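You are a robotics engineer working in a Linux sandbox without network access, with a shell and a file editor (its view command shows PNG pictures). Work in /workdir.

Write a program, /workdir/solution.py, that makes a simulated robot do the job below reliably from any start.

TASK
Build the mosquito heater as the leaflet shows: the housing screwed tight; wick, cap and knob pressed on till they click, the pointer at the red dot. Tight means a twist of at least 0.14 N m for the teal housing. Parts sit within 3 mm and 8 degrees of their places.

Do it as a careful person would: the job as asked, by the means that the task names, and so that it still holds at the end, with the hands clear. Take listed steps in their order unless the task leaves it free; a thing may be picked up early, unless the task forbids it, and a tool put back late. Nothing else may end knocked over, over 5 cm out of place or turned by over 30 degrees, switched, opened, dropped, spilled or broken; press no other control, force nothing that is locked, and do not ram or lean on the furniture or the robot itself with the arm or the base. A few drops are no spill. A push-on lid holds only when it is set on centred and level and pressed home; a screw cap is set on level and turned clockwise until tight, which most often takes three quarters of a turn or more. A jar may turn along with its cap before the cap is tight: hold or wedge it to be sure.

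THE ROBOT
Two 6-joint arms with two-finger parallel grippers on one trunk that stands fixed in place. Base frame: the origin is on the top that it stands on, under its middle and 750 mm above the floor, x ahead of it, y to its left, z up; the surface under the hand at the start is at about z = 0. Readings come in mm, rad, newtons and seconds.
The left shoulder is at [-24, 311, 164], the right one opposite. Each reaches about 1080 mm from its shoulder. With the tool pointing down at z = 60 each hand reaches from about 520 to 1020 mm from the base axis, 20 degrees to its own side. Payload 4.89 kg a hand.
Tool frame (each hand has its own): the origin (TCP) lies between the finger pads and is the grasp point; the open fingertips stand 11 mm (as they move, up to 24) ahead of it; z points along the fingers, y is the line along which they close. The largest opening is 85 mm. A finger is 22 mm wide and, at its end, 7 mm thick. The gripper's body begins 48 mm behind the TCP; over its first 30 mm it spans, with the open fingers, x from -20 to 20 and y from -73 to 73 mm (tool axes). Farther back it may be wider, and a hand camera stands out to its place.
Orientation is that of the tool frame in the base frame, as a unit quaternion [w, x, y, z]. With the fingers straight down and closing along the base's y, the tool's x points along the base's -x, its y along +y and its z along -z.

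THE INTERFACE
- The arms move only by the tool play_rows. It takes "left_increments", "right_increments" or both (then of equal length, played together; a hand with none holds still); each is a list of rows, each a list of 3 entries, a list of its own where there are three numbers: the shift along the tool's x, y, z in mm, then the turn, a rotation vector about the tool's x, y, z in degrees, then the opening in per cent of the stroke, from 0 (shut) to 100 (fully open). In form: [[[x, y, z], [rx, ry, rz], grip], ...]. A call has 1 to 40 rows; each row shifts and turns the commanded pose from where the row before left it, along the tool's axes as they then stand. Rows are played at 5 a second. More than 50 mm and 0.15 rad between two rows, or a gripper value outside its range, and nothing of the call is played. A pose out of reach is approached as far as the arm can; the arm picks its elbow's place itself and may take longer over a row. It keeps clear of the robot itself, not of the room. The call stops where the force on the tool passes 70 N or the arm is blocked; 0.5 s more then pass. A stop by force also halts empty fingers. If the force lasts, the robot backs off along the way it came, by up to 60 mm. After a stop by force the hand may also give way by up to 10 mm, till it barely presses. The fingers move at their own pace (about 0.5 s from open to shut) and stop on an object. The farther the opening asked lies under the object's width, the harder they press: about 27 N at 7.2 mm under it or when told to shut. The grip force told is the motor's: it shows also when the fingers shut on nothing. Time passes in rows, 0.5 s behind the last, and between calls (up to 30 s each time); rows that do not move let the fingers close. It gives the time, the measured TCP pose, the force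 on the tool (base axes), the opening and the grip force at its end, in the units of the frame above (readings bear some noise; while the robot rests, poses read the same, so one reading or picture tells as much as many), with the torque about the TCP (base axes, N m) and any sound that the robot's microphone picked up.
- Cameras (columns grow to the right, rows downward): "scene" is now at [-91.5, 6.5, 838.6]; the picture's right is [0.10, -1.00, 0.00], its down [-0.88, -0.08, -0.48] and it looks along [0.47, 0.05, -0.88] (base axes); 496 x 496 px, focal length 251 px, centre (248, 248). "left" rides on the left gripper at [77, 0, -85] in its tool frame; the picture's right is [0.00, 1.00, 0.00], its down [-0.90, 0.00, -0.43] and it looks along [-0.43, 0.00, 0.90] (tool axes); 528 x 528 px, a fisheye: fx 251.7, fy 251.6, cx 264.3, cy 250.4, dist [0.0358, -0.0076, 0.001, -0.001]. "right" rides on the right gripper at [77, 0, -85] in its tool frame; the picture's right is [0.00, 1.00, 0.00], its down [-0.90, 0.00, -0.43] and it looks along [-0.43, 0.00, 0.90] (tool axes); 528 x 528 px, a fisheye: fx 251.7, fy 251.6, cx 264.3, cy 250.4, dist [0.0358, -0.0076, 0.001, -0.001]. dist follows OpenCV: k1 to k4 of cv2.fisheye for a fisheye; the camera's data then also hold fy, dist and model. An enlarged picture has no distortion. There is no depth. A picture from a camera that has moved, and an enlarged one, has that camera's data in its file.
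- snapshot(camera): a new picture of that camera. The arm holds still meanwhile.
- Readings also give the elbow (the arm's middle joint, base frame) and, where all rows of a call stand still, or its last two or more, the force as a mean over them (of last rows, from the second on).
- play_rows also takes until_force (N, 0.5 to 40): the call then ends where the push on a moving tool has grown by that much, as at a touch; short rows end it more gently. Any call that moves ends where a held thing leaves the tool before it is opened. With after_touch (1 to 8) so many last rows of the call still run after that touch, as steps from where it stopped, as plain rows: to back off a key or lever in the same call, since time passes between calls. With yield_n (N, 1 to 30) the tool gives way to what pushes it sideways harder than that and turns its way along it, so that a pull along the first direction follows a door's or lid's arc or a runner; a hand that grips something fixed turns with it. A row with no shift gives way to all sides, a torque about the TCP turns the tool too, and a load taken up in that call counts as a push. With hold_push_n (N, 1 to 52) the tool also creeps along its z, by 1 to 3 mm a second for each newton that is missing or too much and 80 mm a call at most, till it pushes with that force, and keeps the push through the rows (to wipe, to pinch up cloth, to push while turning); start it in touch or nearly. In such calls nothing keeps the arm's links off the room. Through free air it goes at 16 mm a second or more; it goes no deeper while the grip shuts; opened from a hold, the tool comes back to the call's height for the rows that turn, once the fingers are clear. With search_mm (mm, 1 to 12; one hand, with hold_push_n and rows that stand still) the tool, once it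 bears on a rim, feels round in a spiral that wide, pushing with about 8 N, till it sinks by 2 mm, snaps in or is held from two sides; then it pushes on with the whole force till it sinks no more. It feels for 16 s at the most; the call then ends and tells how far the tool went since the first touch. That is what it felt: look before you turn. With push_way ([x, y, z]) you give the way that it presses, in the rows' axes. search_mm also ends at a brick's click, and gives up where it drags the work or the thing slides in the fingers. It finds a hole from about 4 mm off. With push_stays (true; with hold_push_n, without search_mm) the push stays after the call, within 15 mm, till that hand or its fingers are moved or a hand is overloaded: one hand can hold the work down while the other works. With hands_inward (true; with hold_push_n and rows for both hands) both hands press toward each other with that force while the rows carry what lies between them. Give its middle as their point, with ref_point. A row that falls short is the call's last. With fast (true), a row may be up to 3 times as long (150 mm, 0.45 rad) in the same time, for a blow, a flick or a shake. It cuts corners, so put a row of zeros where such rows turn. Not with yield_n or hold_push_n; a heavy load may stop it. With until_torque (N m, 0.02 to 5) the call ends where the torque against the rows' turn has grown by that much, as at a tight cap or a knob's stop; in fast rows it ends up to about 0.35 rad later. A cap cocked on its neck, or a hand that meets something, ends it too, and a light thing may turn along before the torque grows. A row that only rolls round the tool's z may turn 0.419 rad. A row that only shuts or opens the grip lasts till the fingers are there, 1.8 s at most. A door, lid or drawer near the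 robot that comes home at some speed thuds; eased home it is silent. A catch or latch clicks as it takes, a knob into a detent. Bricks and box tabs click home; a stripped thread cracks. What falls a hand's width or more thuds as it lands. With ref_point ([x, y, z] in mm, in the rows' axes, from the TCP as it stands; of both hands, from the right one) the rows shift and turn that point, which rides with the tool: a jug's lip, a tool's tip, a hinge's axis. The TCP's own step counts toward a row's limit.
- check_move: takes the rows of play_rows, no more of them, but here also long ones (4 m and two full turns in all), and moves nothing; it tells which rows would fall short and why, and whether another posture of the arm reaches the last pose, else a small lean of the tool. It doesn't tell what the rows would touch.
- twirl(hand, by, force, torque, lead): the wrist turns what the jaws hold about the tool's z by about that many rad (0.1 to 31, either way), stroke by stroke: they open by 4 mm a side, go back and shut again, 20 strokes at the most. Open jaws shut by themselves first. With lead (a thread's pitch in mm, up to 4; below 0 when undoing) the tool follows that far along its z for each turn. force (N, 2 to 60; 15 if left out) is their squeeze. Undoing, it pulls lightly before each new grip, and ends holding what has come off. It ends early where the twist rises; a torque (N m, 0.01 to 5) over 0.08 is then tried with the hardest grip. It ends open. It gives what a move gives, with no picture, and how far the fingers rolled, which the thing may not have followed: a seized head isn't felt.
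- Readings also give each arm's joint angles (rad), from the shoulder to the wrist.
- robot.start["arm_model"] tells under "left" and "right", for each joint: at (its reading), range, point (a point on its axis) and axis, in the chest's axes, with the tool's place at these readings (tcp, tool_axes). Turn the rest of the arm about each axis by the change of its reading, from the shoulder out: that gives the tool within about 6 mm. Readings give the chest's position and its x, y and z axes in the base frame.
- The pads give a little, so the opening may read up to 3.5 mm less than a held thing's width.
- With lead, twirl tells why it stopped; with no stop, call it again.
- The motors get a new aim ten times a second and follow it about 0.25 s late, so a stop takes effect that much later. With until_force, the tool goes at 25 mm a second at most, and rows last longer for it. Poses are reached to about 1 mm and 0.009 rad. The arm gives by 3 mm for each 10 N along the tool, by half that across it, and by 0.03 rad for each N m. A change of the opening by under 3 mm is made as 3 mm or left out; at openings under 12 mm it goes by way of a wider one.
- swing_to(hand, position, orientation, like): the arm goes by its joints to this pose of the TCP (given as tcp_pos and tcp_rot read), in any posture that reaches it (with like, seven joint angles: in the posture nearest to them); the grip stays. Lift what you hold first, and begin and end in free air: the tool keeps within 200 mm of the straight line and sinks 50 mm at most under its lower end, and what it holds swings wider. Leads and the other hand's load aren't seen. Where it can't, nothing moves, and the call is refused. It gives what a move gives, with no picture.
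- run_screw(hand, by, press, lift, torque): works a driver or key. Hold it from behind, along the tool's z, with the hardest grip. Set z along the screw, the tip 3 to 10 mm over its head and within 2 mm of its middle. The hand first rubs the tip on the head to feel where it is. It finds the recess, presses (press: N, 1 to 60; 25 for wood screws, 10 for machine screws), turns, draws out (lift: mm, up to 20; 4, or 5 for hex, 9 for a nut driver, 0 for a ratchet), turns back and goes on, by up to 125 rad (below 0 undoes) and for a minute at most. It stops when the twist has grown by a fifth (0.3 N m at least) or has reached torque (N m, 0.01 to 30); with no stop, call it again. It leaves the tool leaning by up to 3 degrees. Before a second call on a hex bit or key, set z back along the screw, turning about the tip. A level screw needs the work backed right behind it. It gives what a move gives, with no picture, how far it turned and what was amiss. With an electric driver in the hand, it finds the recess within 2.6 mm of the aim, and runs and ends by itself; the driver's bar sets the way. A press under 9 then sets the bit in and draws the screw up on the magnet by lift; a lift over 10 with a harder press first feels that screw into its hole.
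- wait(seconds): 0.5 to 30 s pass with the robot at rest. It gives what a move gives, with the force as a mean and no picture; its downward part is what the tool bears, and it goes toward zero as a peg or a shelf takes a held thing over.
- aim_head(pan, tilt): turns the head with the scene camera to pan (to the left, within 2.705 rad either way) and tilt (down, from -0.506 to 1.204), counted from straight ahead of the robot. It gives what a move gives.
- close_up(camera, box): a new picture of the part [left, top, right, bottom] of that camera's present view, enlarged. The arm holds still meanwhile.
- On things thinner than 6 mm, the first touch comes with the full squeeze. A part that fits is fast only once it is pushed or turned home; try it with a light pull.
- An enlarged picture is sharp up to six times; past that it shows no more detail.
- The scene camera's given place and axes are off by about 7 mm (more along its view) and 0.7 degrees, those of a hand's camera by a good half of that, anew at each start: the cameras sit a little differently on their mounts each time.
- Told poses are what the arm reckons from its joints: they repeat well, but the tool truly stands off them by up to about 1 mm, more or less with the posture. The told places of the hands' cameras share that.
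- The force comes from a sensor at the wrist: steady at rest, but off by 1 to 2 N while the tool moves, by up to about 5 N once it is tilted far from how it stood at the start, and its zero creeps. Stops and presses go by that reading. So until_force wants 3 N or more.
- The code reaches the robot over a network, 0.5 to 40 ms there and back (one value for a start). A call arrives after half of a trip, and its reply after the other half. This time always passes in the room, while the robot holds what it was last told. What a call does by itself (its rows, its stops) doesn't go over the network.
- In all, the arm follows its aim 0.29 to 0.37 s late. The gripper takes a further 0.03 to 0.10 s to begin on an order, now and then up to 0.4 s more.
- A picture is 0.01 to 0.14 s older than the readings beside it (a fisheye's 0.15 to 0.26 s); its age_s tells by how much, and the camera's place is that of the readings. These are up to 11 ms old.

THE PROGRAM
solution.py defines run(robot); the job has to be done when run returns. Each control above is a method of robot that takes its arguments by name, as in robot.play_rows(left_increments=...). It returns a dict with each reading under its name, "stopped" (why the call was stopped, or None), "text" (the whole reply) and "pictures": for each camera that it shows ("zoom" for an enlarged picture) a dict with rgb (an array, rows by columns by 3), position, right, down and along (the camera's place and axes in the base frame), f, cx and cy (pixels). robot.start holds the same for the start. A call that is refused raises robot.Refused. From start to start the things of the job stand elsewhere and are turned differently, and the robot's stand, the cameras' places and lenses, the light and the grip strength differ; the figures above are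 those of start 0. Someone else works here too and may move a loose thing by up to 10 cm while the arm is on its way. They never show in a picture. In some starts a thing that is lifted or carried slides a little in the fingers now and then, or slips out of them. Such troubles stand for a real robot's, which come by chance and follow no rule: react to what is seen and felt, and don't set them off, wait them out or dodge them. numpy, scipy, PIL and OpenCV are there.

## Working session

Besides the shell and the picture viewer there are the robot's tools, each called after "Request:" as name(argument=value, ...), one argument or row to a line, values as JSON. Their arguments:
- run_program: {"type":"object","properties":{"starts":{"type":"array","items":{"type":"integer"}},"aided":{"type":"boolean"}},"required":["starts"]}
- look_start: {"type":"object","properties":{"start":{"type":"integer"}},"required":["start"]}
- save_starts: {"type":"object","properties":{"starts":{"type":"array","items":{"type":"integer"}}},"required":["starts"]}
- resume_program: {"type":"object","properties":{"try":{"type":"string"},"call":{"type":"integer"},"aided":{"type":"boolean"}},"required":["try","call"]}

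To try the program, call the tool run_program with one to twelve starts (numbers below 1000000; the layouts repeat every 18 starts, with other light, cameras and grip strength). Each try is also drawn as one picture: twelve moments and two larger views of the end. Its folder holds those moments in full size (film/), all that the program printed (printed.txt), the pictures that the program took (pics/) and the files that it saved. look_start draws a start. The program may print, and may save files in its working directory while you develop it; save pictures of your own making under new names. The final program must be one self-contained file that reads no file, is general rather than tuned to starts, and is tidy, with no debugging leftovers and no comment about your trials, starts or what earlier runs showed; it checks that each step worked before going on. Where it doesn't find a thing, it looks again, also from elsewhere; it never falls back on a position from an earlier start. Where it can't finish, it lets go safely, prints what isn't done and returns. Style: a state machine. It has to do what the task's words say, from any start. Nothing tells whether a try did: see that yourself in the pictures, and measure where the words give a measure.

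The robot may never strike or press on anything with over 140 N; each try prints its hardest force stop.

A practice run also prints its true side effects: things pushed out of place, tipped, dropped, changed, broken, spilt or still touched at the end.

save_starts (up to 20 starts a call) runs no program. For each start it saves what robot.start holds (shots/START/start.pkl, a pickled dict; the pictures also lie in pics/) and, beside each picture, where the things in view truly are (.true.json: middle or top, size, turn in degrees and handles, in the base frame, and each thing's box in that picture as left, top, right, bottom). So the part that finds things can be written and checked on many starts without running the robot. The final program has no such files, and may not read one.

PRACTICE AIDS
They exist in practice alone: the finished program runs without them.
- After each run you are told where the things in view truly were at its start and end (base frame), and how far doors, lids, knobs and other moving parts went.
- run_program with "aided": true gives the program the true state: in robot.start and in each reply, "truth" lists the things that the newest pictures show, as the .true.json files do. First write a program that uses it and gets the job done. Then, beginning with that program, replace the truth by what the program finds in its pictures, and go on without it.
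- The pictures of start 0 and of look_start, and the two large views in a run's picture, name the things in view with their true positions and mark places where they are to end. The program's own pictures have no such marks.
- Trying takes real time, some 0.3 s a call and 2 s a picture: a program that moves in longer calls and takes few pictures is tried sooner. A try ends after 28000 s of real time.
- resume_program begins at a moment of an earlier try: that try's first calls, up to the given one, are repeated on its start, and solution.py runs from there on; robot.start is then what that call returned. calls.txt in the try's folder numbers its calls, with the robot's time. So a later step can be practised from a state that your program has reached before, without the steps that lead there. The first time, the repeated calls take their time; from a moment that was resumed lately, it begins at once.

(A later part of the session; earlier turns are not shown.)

```bash
cd /workdir && cat src/e_job.py
```

```text
# ------------------------------------------------------- the state machine

class State(Enum):
    CHANGE_ARM = auto()
    CALIBRATE = auto()
    SURVEY = auto()
    MAKE_ROOM = auto()
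    FIND = auto()
    APPROACH = auto()
    GRASP = auto()
    CARRY = auto()
    SET_DOWN = auto()
    INSERT = auto()
    POINT = auto()
    PRESS = auto()
    PUSH = auto()
    SCREW = auto()
    INSPECT = auto()
    RECOVER = auto()
    GIVE_UP = auto()
    WITHDRAW = auto()
    END = auto()


# Stances from which the hand camera overlooks the table before the robot, and how far it sees there.
HIGH_LOOKOUT = np.array([150.0, 0, 330, 0, 0])
LOOKOUTS = np.array([(110.0, 0, 190, 0, 0), (85, 190, 190, 0, 0), (85, -190, 190, 0, 0)])
FAR_LOOKOUTS = np.array([(220.0, 290, 330, 0, 0), (220, -290, 330, 0, 0)])
SIGHT = 170.0

MAX_SETBACKS = 12           # for one part
TOUCH = 4.0                 # N
BUMP = 7.0                  # N
NUDGE = 8.0                 # N; enough to slide down a chamfer
PRESS_FORCES = (12, 18)     # N, by the pads
PUSH_FORCES = (18, 26, 36)  # N, by the fingertips
TAPS = [0 * X, 0 * X, *(size * way for size, way in itertools.product((1.2, 2.4), (X, -X, Y, -Y)))]
SCREW_PUSH, TIGHTEN_PUSH = 12, 16       # N; the push also keeps the foot from turning along
SNUG, TIGHT, END_STOP = 0.1, 0.19, 0.32     # N m


def lookout_over(place):
    return np.r_[place[:2], LOOKOUTS[0, 2:]]


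class Job:
    def __init__(self, robot):
        self.robot = robot
        readings = dict(robot.start)
        self.arm, self.idle_arm = Arm(robot, "left", readings), Arm(robot, "right", readings)
        self.scene = Scene((self.arm, self.idle_arm))
        self.held = None        # the carried part's pose in the tool frame
        self.target = None      # the stance that the hand is about to go down into
        self.sure = False       # whether the part was seen beyond doubt from the lookout
        self.setbacks = 0
        self.room_made = False
        self.flaws = []

    def run(self):
        state = State.CHANGE_ARM
        while state is not State.END:
            try:
                state = getattr(self, state.name.lower())()
            except (Setback, self.robot.Refused) as trouble:
                print(f"{self.part.name}, {state.name.lower()}: {trouble}")
                self.setbacks += 1
                state = {State.GIVE_UP: State.WITHDRAW, State.WITHDRAW: State.END}.get(state, State.RECOVER)
        undone = [part.name for part in PARTS if part not in self.scene.built] + self.flaws
        print(f"Not done: {', '.join(undone)}." if undone else "The heater is built.")

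    @property
    def part(self):
        """The part whose turn it is."""
        return PARTS[min(len(self.scene.built), len(PARTS) - 1)]

    @property
    def planner(self):
        return Planner(self.scene, self.arm, self.part)

    # ---- moving

    def route_to(self, goal, then=()):
        """The lowest clear route up, across and down to a stance, or None. A detour keeps the hand upright."""
        arm, start, obstacles = self.arm, self.arm.stance, self.scene.obstacles()
        carried = hand_balls(arm.width)
        if self.held is not None:
            carried = np.vstack([carried, part_balls(self.part, self.held)])

        def clearance(*stances):
            return gaps(obstacles, *arm.balls(between([stances[0], *stances], 10, 6), carried)).min(0)

        at_ends = np.minimum(np.minimum(clearance(start), clearance(goal)) - 1, 2)
        refusals = 0
        for margin, lift, detour in itertools.product((12, 2), range(0, 240, 20), (None, 130, 180)):
            top = max(start[2], goal[2]) + lift
            across = [start + (top - start[2]) * UP, goal + (top - goal[2]) * UP]
            if detour:
                across[0][4] = across[1][4] = 0
                across.insert(1, np.r_[detour, (across[0][1:] + across[1][1:]) / 2])
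            if clearance(*across).min() >= margin \
                    and (clearance(start, *across, goal) >= at_ends)[at_ends > 0].all():
                if arm.reaches([*across, goal, *then]):
                    return [*across, goal]
                refusals += 1
                if refusals == 3:
                    break
        return None

    def travel(self, *route):
        stopped = self.arm.move(*route, step=35 if self.held is None else 20)
        if stopped or np.linalg.norm(self.arm.frame[:3, 3] - route[-1][:3]) > 15:
            self.check_grip()
            raise Setback(f"stopped on the way ({stopped or 'out of reach'})")

    def go(self, goal):
        """Travel to a stance if there is a route."""
        route = self.route_to(goal) if self.arm.might_reach(goal) else None
        if route:
            self.travel(*route)
        return route is not None

    def hover(self, stances, costs, height):
        """Make the cheapest stance in reach the target, and travel to a height over it."""
        for _ in range(14):
            if np.isinf(costs).all():
                break
            best = costs.argmin()
            route = self.route_to(stances[best] + height * UP, then=[stances[best]])
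            if route:
                self.travel(*route)
                self.target = stances[best]
                return True
            costs[alike(stances, stances[best], 5)] += 100
            costs[best] = np.inf
        return False

    def creep(self, goal):
        """Move slowly, and stop at anything that is in the way."""
        for _ in range(2):
            if not self.arm.move(goal, step=5, until_force=BUMP):
                return
            self.check_grip()
        raise Setback("something is in the hand's way")

    def check_grip(self):
        if self.held is not None and abs(self.arm.width - width_held(self.part, self.held)) > 4:
            self.scene.loose[self.part], self.held = self.arm.frame @ self.held, None
            self.scene.loose[self.part][2, 3] = 0
            raise Setback("it is no longer between the fingers")

    def reach_in(self):
        """Go down into the target and shut the fingers."""
        self.creep(self.target + (self.arm.stance - self.target)[2] * UP)
        self.creep(self.target)
        self.arm.grip(0)

    def let_go(self):
        """Open the fingers and lift them clear of the part."""
        arm, part = self.arm, self.part
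        arm.ease()
        arm.grip(arm.opening or arm.width + SPARE)
        self.held = None
        arm.move(arm.stance + (part.shape.height - part.tips + 15) * UP, step=8)

    # ---- looking

    def view(self, point, radius):
        """A picture of the table, without the fingers and what they hold."""
        view = self.arm.look(point, radius)
        self.arm.block_fingers(view)
        if self.held is not None:
            view.block(to_world(self.arm.tool_in(view) @ self.held, self.part.shape.skin()))
        return view

    def close_view(self, frame, margin=10):
        return self.view(point_of(frame, self.part.shape.middle), self.part.shape.reach + margin)

    def lookouts(self, near):
        """Visit the lookouts, nearest first, then again with the camera on other sides."""
        if apart(LOOKOUTS, near).min() > 0.75 * SIGHT and self.go(lookout_over(near)):
            yield near * (1, 1, 0)
        for yaw, stances in ((0, LOOKOUTS), (110, LOOKOUTS), (0, FAR_LOOKOUTS), (220, LOOKOUTS)):
            for stance in sorted(stances, key=lambda s: apart(s, near)):
                if self.go(stance + yaw * self.arm.side * YAW):
                    yield stance[:3] * (1, 1, 0)
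                elif not yaw and self.go(HIGH_LOOKOUT):
                    yield stance[:3] * (1, 1, 0)

    def spot_foot(self, point, radius):
        view = self.view(point, min(radius, SIGHT))
        return view, find_foot(view, self.scene.heater(), point, radius, self.arm.calibrated)

    def locate_foot(self):
        for point in self.lookouts(LOOKOUTS[0, :3]):
            fit = self.spot_foot(point, 1.3 * SIGHT)[1]
            if fit.convinces():
                self.scene.foot = shifted(fit.frame, -fit.frame[2, 3] * Z)
                return
        raise Setback("the heater's foot is not to be seen")

    def measure_foot(self):
        """Bring the foot's pose up to date. Returns whether it is still about where it was."""
        scene, shape = self.scene, self.scene.heater()
        view = self.view(point_of(scene.foot, FOOT_MIDDLE + shape.height / 3 * Z), 75)
        fit = best_fit(view, shape, FOOT_FREEDOM.around(scene.foot, (6, 6, 6), 1.5), FOOT_FREEDOM, 1.5)
        if not fit.convinces(0.33, 0.7):
            self.locate_foot()
            return False
        scene.foot = fit.frame
        return True

    def measure_dial(self):
        """Sharpen the foot's place by the dial alone, unless the heater hides it."""
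        view = self.view(point_of(self.scene.foot, SHAFT), 35)
        fit = best_fit(view, DIAL, FLAT.around(self.scene.foot, (2, 2), 1), FLAT, 1)
        if fit.convinces(0.4, 0.8):
            self.scene.foot = fit.frame

    def sees_held(self):
        """Find how the part lies between the pads, where it may slide and swivel."""
        self.check_grip()
        if by_ends(self.held) or self.planner.blinded(self.arm.stance, self.held):
            return True
        part, shape = self.part, self.part.shape
        view = self.arm.look(point_of(self.arm.frame @ self.held, shape.middle), shape.reach + 12)
        self.arm.block_fingers(view, front_only=True)
        tool = self.arm.tool_in(view)
        fit = fit_gripped(view, part, tool @ self.held, tool @ pose(pad_middle(part.width)))
        if is_part(part, fit):
            self.held = np.linalg.inv(tool) @ fit.frame
        return is_part(part, fit)

    def measure_held(self):
        if not self.sees_held():
            raise Setback("it can't be made out between the fingers")

    def seen_seated(self, height, turn=7):
        """Whether the part is to be seen on its place, at about this height."""
        seat = self.scene.seat(self.part, height)
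        fit = fit_loose(self.close_view(seat), self.part, seat, (4.5, 4.5, 3))
        return is_part(self.part, fit) and self.scene.sits(self.part, fit.frame, height + 2.2, turn)

    def candidates(self, view, point, part, way):
        """Poses around a point in which a part could rest and the picture shows its colour."""
        scene, shape = self.scene, part.shape
        places = scene.open_places(point, SIGHT, 3.5 if way == LYING else 2)
        if part is WICK and way == STANDING:
            places = places + (HOLDER_FLOOR - TRAY_FLOOR) * Z
        labelled = part is REFILL and way == LYING      # the label hides much of its colour
        if way == LYING:
            probes = places_near(0 * X, shape.radius * labelled, 10) + shape.radius * Z
            places = places[view.shows(shape.colour, places[:, None] + probes).max(1) > 0.5]
        poses = resting(shape, places, way)
        if way == STANDING and part is self.part:
            poses = np.concatenate([poses, [scene.seat(part, z) for z in np.arange(part.seat, part.entry + 2, 2)]])
        return poses[colour_share(view, shape, poses) > (0.17 if labelled else 0.5)] if len(poses) else poses

    def take_stock(self, view, point):
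        """Note the tray that a wide picture shows. Returns the parts seen upright, off the heater."""
        scene, side = self.scene, np.sign(point[1])
        if side and apart(LOOKOUTS, point).min() == 0:
            tray = find_tray(view, point)
            if tray.convinces(0.25, 0.6):
                scene.trays[side] = tray.frame
        fits = {part: best_fit(view, part.shape, self.candidates(view, point, part, STANDING), FLAT, 2)
                for part in PARTS if part not in scene.built
                and (part not in scene.loose or apart(scene.loose[part][:3, 3], point) < SIGHT)}
        return [(part, fit) for part, fit in fits.items() if is_part(part, fit) and fit.frame[2, 3] < DECK - 1]

    def note_parts(self, sightings):
        """Take over the best sightings; no part is in two places, and no two are in one."""
        taken = {}
        for part, fit in sorted(sightings, key=lambda sighting: -sighting[1].score):
            if part not in taken and all(apart(fit.frame[:3, 3], place) > part.shape.radius + other.shape.radius - 3
                                         for other, place in taken.items()):
                taken[part] = fit.frame[:3, 3]
                self.scene.note(part, fit.frame)

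    def search(self, point):
        """The best fit of the part around a point: a wide picture suggests places, close ones decide."""
        part, shape, view = self.part, self.part.shape, self.view(point, SIGHT)
        self.note_parts(self.take_stock(view, point))
        fits = [Fit(pose())]
        for way in shape.ways:
            poses = self.candidates(view, point, part, way)
            freedom = Freedom((X, Y), (Z,) if way == LYING else (), shape.middle, shape.reach)
            step, count = (3.5, 16) if way == LYING else (2, 4)
            for rough in rough_fits(view, shape, poses, freedom, step, count)[:count // 4] if len(poses) else []:
                if rough.convinces(0.15, 0.6 if way == LYING else 0):
                    close = self.close_view(rough.frame)
                    fit = identify(close, part, rough.frame)
                    fits.append(replace(fit, frame=self.scene.settled(part, fit.frame, close.eye)))
                    if is_part(part, fit, surely=True):
                        return fits[-1]
        return best_of(fits)

    def hunt(self, near):
        """The part's pose. After a setback, a doubtful sighting counts only if no lookout has a better one."""
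        best = Fit(pose())
        for point in self.lookouts(near):
            best = max(best, self.search(point), key=lambda fit: is_part(self.part, fit) * fit.score * fit.support)
            self.sure = is_part(self.part, best, surely=True)
            if self.sure or (is_part(self.part, best) and not self.setbacks):
                break
        if not is_part(self.part, best):
            raise Setback("it is not to be seen")
        return best.frame

    # ---- the states

    def change_arm(self):
        """Park the working arm behind its shoulder and bring the other over the work."""
        old, new = self.arm, self.idle_arm
        way_out = np.array([(110, 170, 480, 30, 0), (-40, 260, 600, 30, 0), (-90, 340, 620, 30, 0)])
        rise = [arm.stance + max(340 - arm.stance[2], 0) * UP for arm in (old, new)]
        self.travel(rise[0], *way_out * (1, old.side, 1, old.side, 1))
        self.arm, self.idle_arm = new, old
        way_in = way_out[1::-1] if new.stance[2] > 550 else np.array([(380, 250, 360, 110, 0)])
        self.travel(rise[1], *way_in * (1, new.side, 1, new.side, 1), HIGH_LOOKOUT)
        return State.FIND if new.calibrated else State.CALIBRATE

    def calibrate(self):
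        """Look at the foot from four sides."""
        arm, scene = self.arm, self.scene
        self.locate_foot()
< truncated lines 328-330 >
... 0), (0, 90), (0, 180), (30, 135), (-30, 45)):
            stance = np.array([np.clip(middle[0], 115, 160), middle[1] + aside, 165, yaw * arm.side, 0])
            if len(sights) < 4 and self.go(stance):
                view, fit = self.spot_foot(middle, 90)
                if fit.convinces(0.33, 0.7):
                    sights.append((arm.frame, view, fit))
        foot = arm.calibrate(sights) if len(sights) == 4 else None
        if foot is None:
            raise Setback("the views of the foot don't agree")
        scene.foot = foot
        return State.FIND if scene.trays else State.SURVEY

    def survey(self):
        """Get a first idea of the leaflet, the trays and the parts from high up."""
        if not self.go(HIGH_LOOKOUT):
            raise Setback("the lookout is out of reach")
        ahead = HIGH_LOOKOUT[:3] * (1, 1, 0) + 80 * X
        leaflet = find_leaflet(self.view(ahead, 1.6 * SIGHT), ahead)
        if leaflet.convinces():
            self.scene.leaflet = leaflet.frame
        points = LOOKOUTS[1:, :3] * (1, 1, 0)
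        self.note_parts([seen for point in points for seen in self.take_stock(self.view(point, SIGHT), point)])
        return State.FIND

    def make_room(self):
        """Move the foot a little, by its collar, away from what would hinder the fingers."""
        arm, scene, seen = self.arm, self.scene, self.scene.foot
        planner = Planner(scene, arm, COLLAR)
        stances = planner.firm_grasps(seen)
        arm.grip(COLLAR.width + SPARE)
        if not self.hover(stances, planner.costs(stances), height=scene.heater().height):
            self.room_made = True
        elif self.measure_foot():
            self.room_made = True
            self.target = self.target + (*(scene.foot - seen)[:3, 3], 0, 0)
            self.reach_in()
            shift = scene.way_to_room()
            arm.move(self.target + 4 * UP, step=2)
            self.creep(self.target + (*shift, 0, 0) + 4 * UP)
            arm.move(self.target + (*shift, 0, 0) - UP, step=1.4, until_force=TOUCH)
            scene.foot = shifted(scene.foot, shift)
            self.let_go()
            self.measure_foot()
        else:
            raise Setback("the foot is not where it was seen")
        return State.FIND

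    def find(self):
        scene, part = self.scene, self.part
        if not self.room_made and WICK not in scene.built and np.linalg.norm(scene.way_to_room()) > 14:
            return State.MAKE_ROOM
        near = scene.loose.pop(part, scene.foot)[:3, 3]
        if apart(near, self.arm.base) < self.arm.NEAREST:
            scene.loose[part] = pose(near)
            return State.CHANGE_ARM
        self.arm.grip(STROKE)
        frame = self.hunt(near)
        middle = point_of(frame, part.shape.middle)
        scene.loose = {other: place for other, place in scene.loose.items()
                       if apart(place[:3, 3], middle) > other.shape.radius}
        scene.note(part, frame)
        home = not part.fastening and scene.sits(part, frame, part.seat + 2.2)
        return self.tick_off() if home else State.APPROACH

    def approach(self):
        """Hover over the part and measure it from near by. If that keeps failing, a sure sighting counts."""
        part, frame = self.part, self.scene.loose[self.part]
        for opening, stances, costs in self.planner.grasps(frame, makeshifts=self.setbacks > 0):
            self.arm.grip(opening)
            if self.hover(stances, costs, height=part.shape.height - part.tips + 15):
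                break
        else:
            self.setbacks += 1
            return State.CHANGE_ARM if self.setbacks <= MAX_SETBACKS else State.GIVE_UP
        view = self.close_view(frame)
        fit = fit_loose(view, part, frame, (6, 6, 0))
        fit.frame = self.scene.settled(part, fit.frame, view.eye)
        turn = Rotation.from_matrix(fit.frame[:3, :3] @ frame[:3, :3].T)
        shift = point_of(fit.frame, part.shape.middle) - point_of(frame, part.shape.middle)
        if is_part(part, fit) and np.linalg.norm(shift) < 7 and np.degrees(turn.magnitude()) < 12:
            self.scene.note(part, fit.frame)
            self.target = self.target + (*shift, 0, 0)
        elif self.scene.repeats(self.arm.stance) < 2 or not self.sure:
            raise Setback("it is not where it was seen")
        return State.GRASP

    def grasp(self):
        arm, part, scene = self.arm, self.part, self.scene
        self.reach_in()
        frame = scene.loose.pop(part)
        self.held = np.linalg.inv(arm.frame) @ frame
        self.held[1, 3] -= point_of(self.held, part.shape.middle)[1]
        self.check_grip()
        arm.clicked = False
        if scene.sits(part, frame, part.rest + 1.5):
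            return State[part.fastening.upper() or "INSPECT"]
        arm.move(self.target + self.planner.lift(frame) * UP, step=6)
        return State.CARRY

    def carry(self):
        """Take the part over its place, higher than all of the heater."""
        self.measure_held()
        height = max(self.part.entry, self.scene.heater().height) - self.part.rest + 28
        for _ in range(3):
            if not self.hover(*self.planner.placings(self.held), height=height):
                return State.SET_DOWN
            if self.measure_foot():
                return State.INSERT
        raise Setback("the foot can't be made out from over it")

    def set_down(self):
        """Leave the part on the bare table, to take it anew with a better grasp."""
        self.setbacks += 1
        self.put_away()
        return State.RECOVER

    def put_away(self):
        arm = self.arm
        spot = find_bare_spot(self.view(arm.yard, SIGHT), arm.yard) if self.go(lookout_over(arm.yard)) else None
        if spot is None or not self.hover(*self.planner.set_downs(self.held, spot), height=25):
            raise Setback("there is no room to set it down")
        self.check_grip()
        arm.move(self.target - 6 * UP, step=2, until_force=TOUCH)
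        self.scene.loose[self.part] = arm.frame @ self.held
        self.let_go()

    def over_seat(self, height):
        return self.planner.over_seat(self.held, self.target[3], height)

    def insert(self):
        """Line the part up and lower it; where it meets a rim, tap for the way in."""
        arm, part = self.arm, self.part
        self.measure_held()
        if np.isinf(self.planner.costs(self.over_seat(part.rest + 2)[None])[0]):
            raise Setback("there is no room to put it on as it is held")
        if part is KNOB:
            self.measure_dial()
            self.creep(self.over_seat(part.entry + 35))
            self.measure_dial()
        else:
            self.creep(self.over_seat(self.scene.heater().height + 8))
            if not self.measure_foot():
                raise Setback("the foot is not where it was seen")
        self.measure_held()
        self.creep(self.over_seat((arm.frame @ self.held)[2, 3] - 2))
        for tap in TAPS:
            aside = (*about(Z, self.target[3]) @ tap, 0, 0)
            self.creep(self.over_seat(part.entry + 3) + aside)
            if self.lower(self.over_seat(part.seat - 3) + aside):
                return State[part.fastening.upper() or "INSPECT"]
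            arm.move(arm.stance + max(part.entry + 3 - (arm.frame @ self.held)[2, 3], 2) * UP, step=3)
            self.measure_held()
        raise Setback("it doesn't go in")

    def lower(self, goal):
        """Lower the part for as long as it sinks. Returns whether it then rests on its place."""
        arm, part = self.arm, self.part

        def rests():
            self.check_grip()
            height = part.rest + min(3.5 if part is KNOB else 2.5, 0.6 * (part.entry - part.rest))
            return arm.clicked or self.scene.sits(part, arm.frame @ self.held, height)

        sunk = np.inf
        while sunk > 0.7 and not rests():
            before = arm.frame[2, 3]
            arm.move(goal, step=1.4, until_force=TOUCH)
            sunk = before - arm.frame[2, 3]
        if not rests():
            arm.press(NUDGE)
            arm.ease()
        held = self.held
        if not rests() and self.sees_held() and not rests():
            self.held = held    # half hidden in the heater, it is not seen well enough to go by
        return rests()

    def press_till_click(self, forces):
        for force in forces:
            if not self.arm.clicked:
                self.arm.press(force)

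    def point(self):
        """Turn the knob's pointer to the red dot. Pressed by the pads, its fluted side would turn it again."""
        arm = self.arm
        if arm.clicked:
            return State.INSPECT
        self.sees_held()
        turn = wrapped(self.over_seat(KNOB.rest)[3] - arm.stance[3])
        if 1.5 < abs(turn) < 20:
            arm.move(arm.stance + turn * YAW, turn=2)
        return State.PUSH

    def press(self):
        """Press the part home as it is held."""
        self.press_till_click(PRESS_FORCES)
        return State.INSPECT if self.arm.clicked else State.PUSH

    def push(self):
        """Let go, see that the part sits right, and push it home with the fingertips on its top."""
        arm, part, scene = self.arm, self.part, self.scene
        scene.loose[part] = scene.seat(part, part.rest)
        self.let_go()
        if not self.seen_seated(part.rest, turn=4):
            raise Setback("it doesn't sit on its place")
        opening = 2.5 * part.shape.tubes[-1][0]
        top = point_of(scene.loose[part], part.shape.height * Z)
        stances = arm.unwound(stances_for(tip_reach(opening) * Z, top, *grid(np.arange(0, 360, 15), [0, -8, 8]).T))
        arm.grip(opening)
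        if self.hover(stances, self.planner.costs(stances) + 30 * np.abs(stances[:, 4]), height=12):
            arm.move(self.target - 5 * UP, step=1.4, until_force=TOUCH)
            self.press_till_click(PUSH_FORCES)
            arm.move(self.target + 12 * UP, step=5)
        arm.grip(part.width + SPARE)
        if not arm.clicked:
            raise Setback("it doesn't click")
        return State.INSPECT

    def screw(self):
        """Turn the housing clockwise, stroke by stroke, till it is tight."""
        arm = self.arm
        self.scene.loose[HOUSING], self.held = arm.frame @ self.held, None
        turned, snug = 0, False
        while turned < 4 * 360:
            end = self.regrip_housing()
            turned += arm.stance[3] - end
            idle_twist = arm.twist
            arm.grip(0)
            if not snug:
                arm.press(SCREW_PUSH)
                snug = arm.move(arm.stance + (end - arm.stance[3]) * YAW, turn=6,
                                hold_push_n=SCREW_PUSH, until_torque=SNUG)
            if snug:
                arm.press(TIGHTEN_PUSH)
            firm = 0
            while snug and arm.stance[3] - end > 5:
                arm.move(arm.stance - 5 * YAW, hold_push_n=TIGHTEN_PUSH)
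                twist = arm.twist - idle_twist
                snug, firm = twist > SNUG / 2, firm + 1 if twist > TIGHT else 0
                if twist > END_STOP or firm == 4:
                    return State.INSPECT
        raise Setback("it doesn't get tight")

    def regrip_housing(self):
        """Bring the open fingers round the housing to the start of the longest free stroke.

        Returns the yaw at which that stroke ends.
        """
        arm, scene = self.arm, self.scene
        arm.ease()
        arm.grip(HOUSING.width + SPARE)
        guess = pose(scene.loose[HOUSING][:3, 3])
        fit = fit_loose(self.close_view(guess), HOUSING, guess, (4.5, 4.5, 3))
        if not is_part(HOUSING, fit) or lean(fit.frame) > 4:
            raise Setback("it doesn't sit level on its thread")
        scene.loose[HOUSING] = fit.frame
        scene.foot = shifted(scene.foot, (fit.frame - scene.foot)[:3, 3] * (1, 1, 0))
        pad = fit.frame[:3, 3] + (HOUSING.tips + PAD_HALF) * Z
        stances = stances_for(pad_middle(HOUSING.width), pad, np.arange(360, -360, -10), 0)
        gap = gaps(self.planner.obstacles, *arm.balls(stances, self.planner.hand))
        free = arm.might_reach(stances) & (gap.min(1) > 4)
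        strokes = [(first, count) for count in (27, 20, 14, 10, 7, 4) for first in range(len(stances) - count)
                   if free[first:first + count].all()]
        strokes.sort(key=lambda s: (-s[1], crowding(gap[s[0]:s[0] + s[1]]).max() + abs(stances[s[0], 3]) / 10))
        for first, count in strokes[::2][:12]:
            start, end = stances[first], stances[first + count - 1]
            swing = between([arm.stance, start], 10)
            if gaps(self.planner.obstacles, *arm.balls(swing, self.planner.hand)).min() > 2 \
                    and abs(arm.stance[4]) < 20 and arm.reaches([start, end]):
                self.travel(np.r_[start[:3], arm.stance[3], 0], start)
            elif route := self.route_to(start + 45 * UP, then=[start, end]):
                self.travel(*route)
                self.creep(start)
            else:
                continue
            return end[3]
        raise Setback("there is no room to turn it")

    def inspect(self):
        """Let go, and see that the part is home."""
        part = self.part
        self.let_go()
        if not self.seen_seated(part.seat):
            if not part.fastening:
                raise Setback("it is not home")
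            self.flaws.append(f"{part.name} (fast, but not seen to sit right)")
        return self.tick_off()

    def tick_off(self):
        part = self.part
        self.scene.loose.pop(part, None)
        self.scene.built.append(part)
        self.scene.mishaps.clear()
        self.setbacks = 0
        return State.WITHDRAW if part is PARTS[-1] else State.FIND

    def recover(self):
        """Back off, and go on from what the hand holds."""
        if self.setbacks > MAX_SETBACKS:
            return State.GIVE_UP
        self.scene.mishaps.append(self.arm.stance)
        self.check_grip()
        if self.held is not None and self.arm.clicked:
            return State.INSPECT
        if self.held is not None:
            self.arm.move(self.arm.stance + self.planner.lift(self.arm.frame @ self.held) * UP, step=6)
            return State.SET_DOWN if self.setbacks % 3 == 0 else State.CARRY
        if self.arm.stance[2] < LOOKOUTS[0, 2]:
            self.let_go()
        if not self.arm.calibrated:
            return State.CALIBRATE
        return State.FIND if self.scene.trays else State.SURVEY

    def give_up(self):
        self.check_grip()
        if self.held is not None:
            self.put_away()
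        return State.WITHDRAW

    def withdraw(self):
        """Leave the hand empty and clear of everything."""
        arm = self.arm
        if self.held is not None:
            arm.move(arm.stance - arm.stance[2] * UP, step=3, until_force=TOUCH)
        if arm.opening == 0:
            self.let_go()
        self.travel(arm.stance + max(240 - arm.stance[2], 0) * UP)
        return State.END


def run(robot):
    Job(robot).run()
```

```bash
cd /workdir && cat /tmp/t7.py; cat off.py; cat mk.sh; cat mkdrop.py; cat tight.py; ls runs | tail -30
```

```text
exec(open('off.py').read())
Arm.reaches=lambda s,r: s.might_reach(between([s.stance,*r],20)).all()
for R,call in (('029_start7',74),('029_start7',104),('029_start6',118),('029_start1',792),('028_start6',133),('028_start1',91)):
    j=job(R,call); pl=j.planner; t=time.time()
    r=j.route_to(lookout_over(j.arm.yard)); print(R,j.arm.name,j.arm.stance,None if r is None else np.round(r).tolist(),time.time()-t)
    S,c=pl.set_downs(j.held,j.arm.yard)
    for k in np.argsort(c)[:2]: print('   ',righting_pitch(j.held),S[k],c[k])
j=job('029_start1',783)
for o,S,c in j.planner.grasps(j.scene.loose[KNOB],True): print(o,S[c.argmin()],c.min())
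import pickle,glob,json,time,sys
exec(''.join(open(f).read() for f in sorted(glob.glob('src/[a-e]_*.py'))))
from PIL import Image
np.set_printoptions(precision=2,suppress=True,linewidth=170)
def folder(run): return glob.glob('runs/%s*'%run)[0]
def states(run): return {k:pickle.loads(v) for k,v in pickle.load(open(folder(run)+'/states.pkl','rb')).items()}
class Fake:
    Refused=KeyError
def job(run,call):
    d=states(run)[call]; r=Fake(); r.start={'arm_model':{h:{'point':[a['base']]} for h,a in d['arms'].items()},'pictures':{}}
    for h,a in d['arms'].items():
        a['lens']['rgb']=np.zeros((528,528,3)); r.start['pictures'][h]=a['lens']
        r.start.update({h+'_tcp_pos':a['aim'][:3,3]-a['bias'],h+'_tcp_rot':np.roll(Rotation.from_matrix(a['aim'][:3,:3]).as_quat(),1),h+'_grip_width':a['opening'] or PARTS[min(d['built'],6)].width})
    j=Job(r)
    for a in (j.arm,j.idle_arm): a.__dict__.update(d['arms'][a.name])
    if j.arm.name!=d['cur']: j.arm,j.idle_arm=j.idle_arm,j.arm
    j.__dict__.update(d['job']); j.scene.__dict__.update(d['scene'])
    j.scene.loose={p:d['loose'][p.name] for p in PARTS if p.name in d['loose']}; j.scene.built=PARTS[:d['built']]
    return j
def vw(run,i,mount):
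    p=sorted(glob.glob(folder(run)+'/pics/*zoom.png'),key=lambda p:int(p.split('/')[-1].split('_')[0]))[i-1]
    d=json.load(open(p[:-3]+'json')); d['rgb']=np.array(Image.open(p).convert('RGB')); return View(d,mount)
def overlay(view,shape,frame,k=2,col=(255,255,0),gamma=1):
    im=cv2.resize((255*(view.rgb/255)**gamma).astype(np.uint8),None,fx=k,fy=k,interpolation=cv2.INTER_CUBIC)
    p,t,v=outline(shape,frame[None],view.eye,3); px,_=drawn(view,frame,p[0],t[0])
    for x,y in px[v[0]]: cv2.circle(im,(int(round((x+.5)*k-.5)),int(round((y+.5)*k-.5))),1,col,-1)
    return im
def ft(f): return '%s lean %.1f hd %.1f/%.1f s %.2f/%.2f' % (f.frame[:3, 3], lean(f.frame), heading(f.frame[:3, 0]), heading(f.frame[:3, 2]), f.score, f.support)
def put(ims,n=3):
    ims=list(ims)+[ims[0]*0]*(-len(ims)%n)
    Image.fromarray(np.vstack([np.hstack(ims[i:i+n]) for i in range(0,len(ims),n)])).save('/tmp/m.png')
#!/bin/bash
# mk.sh [run-folder call [extra.py]]: development build;  mk.sh final: clean build
if [ "$1" = final ]; then cat src/[a-e]_*.py > solution.py; else
cat src/[a-e]_*.py src/z_debug.py > solution.py
if [ -n "$2" ]; then python3 -c "import pickle;print('CALL=$2');print('BLOB=',repr(pickle.load(open('runs/$1/states.pkl','rb'))[$2]))" >> solution.py; fi
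if [ -n "$3" ]; then cat $3 >> solution.py; fi
fi
python3 -c "import solution"
# mkdrop(plans by layout) -> /tmp/x.py : test hook that lets a part fall while it is carried
import json,glob
def mkdrop(plans,extra=''):
    K={}
    for s in range(18):
        d=json.load(open(glob.glob('shots/%d/pics/*scene.true.json'%s)[0])); t=d if isinstance(d,list) else d['things']
        K[s]=[c for n in ('heater foot','teal housing') for x in t if x['name']==n for c in x['centre'][:2]]
    open('/tmp/x.py','w').write('''
KEYS=%r
PLANS=%r
%s
PLAN={}
_run=run
def run(robot):
    if 'BLOB' not in G:
        k=[c for n in ('heater foot','teal housing') for x in robot.start['truth'] if x['name']==n for c in x['centre'][:2]]
        PLAN.update(PLANS[min(KEYS,key=lambda s:np.abs(np.subtract(KEYS[s],k)).sum())])
    _run(robot)
_travel=Job.travel
def travel(j,*route):
    if j.held is None or j.part.name not in PLAN: return _travel(j,*route)
    st=between([j.arm.stance,*route],20); st=st[:max(int(len(st)*PLAN.pop(j.part.name)),1)]
    j.arm.play(tool_pose(st)); print('TEST DROP',j.part.name,(j.arm.frame@j.held)[:3,3])
    j.arm.opening=j.part.width+8; j.arm.play(tool_pose(between([j.arm.stance,*route[1:]],10)[:2])); j.arm.grip(0)
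    r=j.robot.r.snapshot(camera='scene'); j.robot.n+=1
    print('TRUE',[(x['name'],x['centre'],x.get('tilt')) for x in r.get('truth',[]) if j.part.name in x['name'] and 'tray' not in x['name']])
    j.check_grip()
Job.travel=travel
'''%(K,plans,extra))

# ---- practice hook: leave parts in tight spots
_carry = Job.carry
DONE = set(); PLAN = []
def _c2(j):
    part, arm, sc, sh = j.part, j.arm, j.scene, j.part.shape
    if not PLAN:
        r = np.random.default_rng(int(abs(arm.mount[0, 3]) * 1e4)); PLAN.extend([r, set(r.choice([0, 1, 1, 1, 3, 3, 4, 4, 5, 6, 6, 6], 5, replace=False))])
    r, k = PLAN[0], PARTS.index(part)
    if k in DONE or k not in PLAN[1]: return _carry(j)
    DONE.add(k); pl = j.planner; obs = pl.obstacles[1:]
    a, b = arm.frame[:3, 3], sc.seat(part, 0)[:3, 3]
    way = LYING if part is WICK or (r.random() < .5 and part is not CAP) else STANDING
    tries = 0
    for _ in range(4000):
        p = a + r.random() ** .7 * (b - a) + r.normal(0, 25, 3)
        P = resting(sh, sc.surface(p[None]), way); f = P[r.integers(len(P))]
        g = gaps(obs, to_world(f, sh.skin()) + Z).min()
        if not (0.5 < g < 5 and p[0] > 0): continue
        if pl.costs(pl.firm_grasps(f)).min() < 450: continue
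        pitch = righting_pitch(j.held) - (62 if way else 0)
        yaws = np.array([heading(-f[:3, 2])]) if way else np.arange(0, 360, 15.)
        S = arm.unwound(stances_for(point_of(j.held, sh.middle), point_of(f, sh.middle), yaws, pitch))
        for z in range(2, 42, 4):
            c = pl.costs(S + z * UP) + crowding(gaps(pl.obstacles, to_world(tool_pose(S + z * UP) @ j.held, sh.skin())))
            if np.isfinite(c).any(): break
        else: continue
        if np.isinf(pl.costs(pl.shallow_grasps(f), working_hand(part.width, 7)).min()) and (not way or np.isinf(pl.costs(pl.end_grasps(f), working_hand(sh.height, 7)).min())): continue
        tries += 1
        if j.hover(S + z * UP, c, 25):
            arm.move(j.target, step=3, until_force=4)
            print('DROP', part.name, way, point_of(f, sh.middle), 'from', z)
            arm.grip(part.width + 8); sc.loose[part] = f; j.let_go()
            raise Setback('left by the test hook')
        if tries > 6: break
    return _carry(j)
Job.carry = _c2
026_start227
026_start229
026_start232
027_start218
027_start221
027_start226
027_start227
027_start234
027_start235
027_start237
027_start239
027_start241
027_start243
027_start248
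028_start0
028_start1
028_start3
028_start4
028_start6
028_start7
028_start8
028_start9
029_start0
029_start1
029_start11
029_start3
029_start4
029_start6
029_start7
029_start9
```

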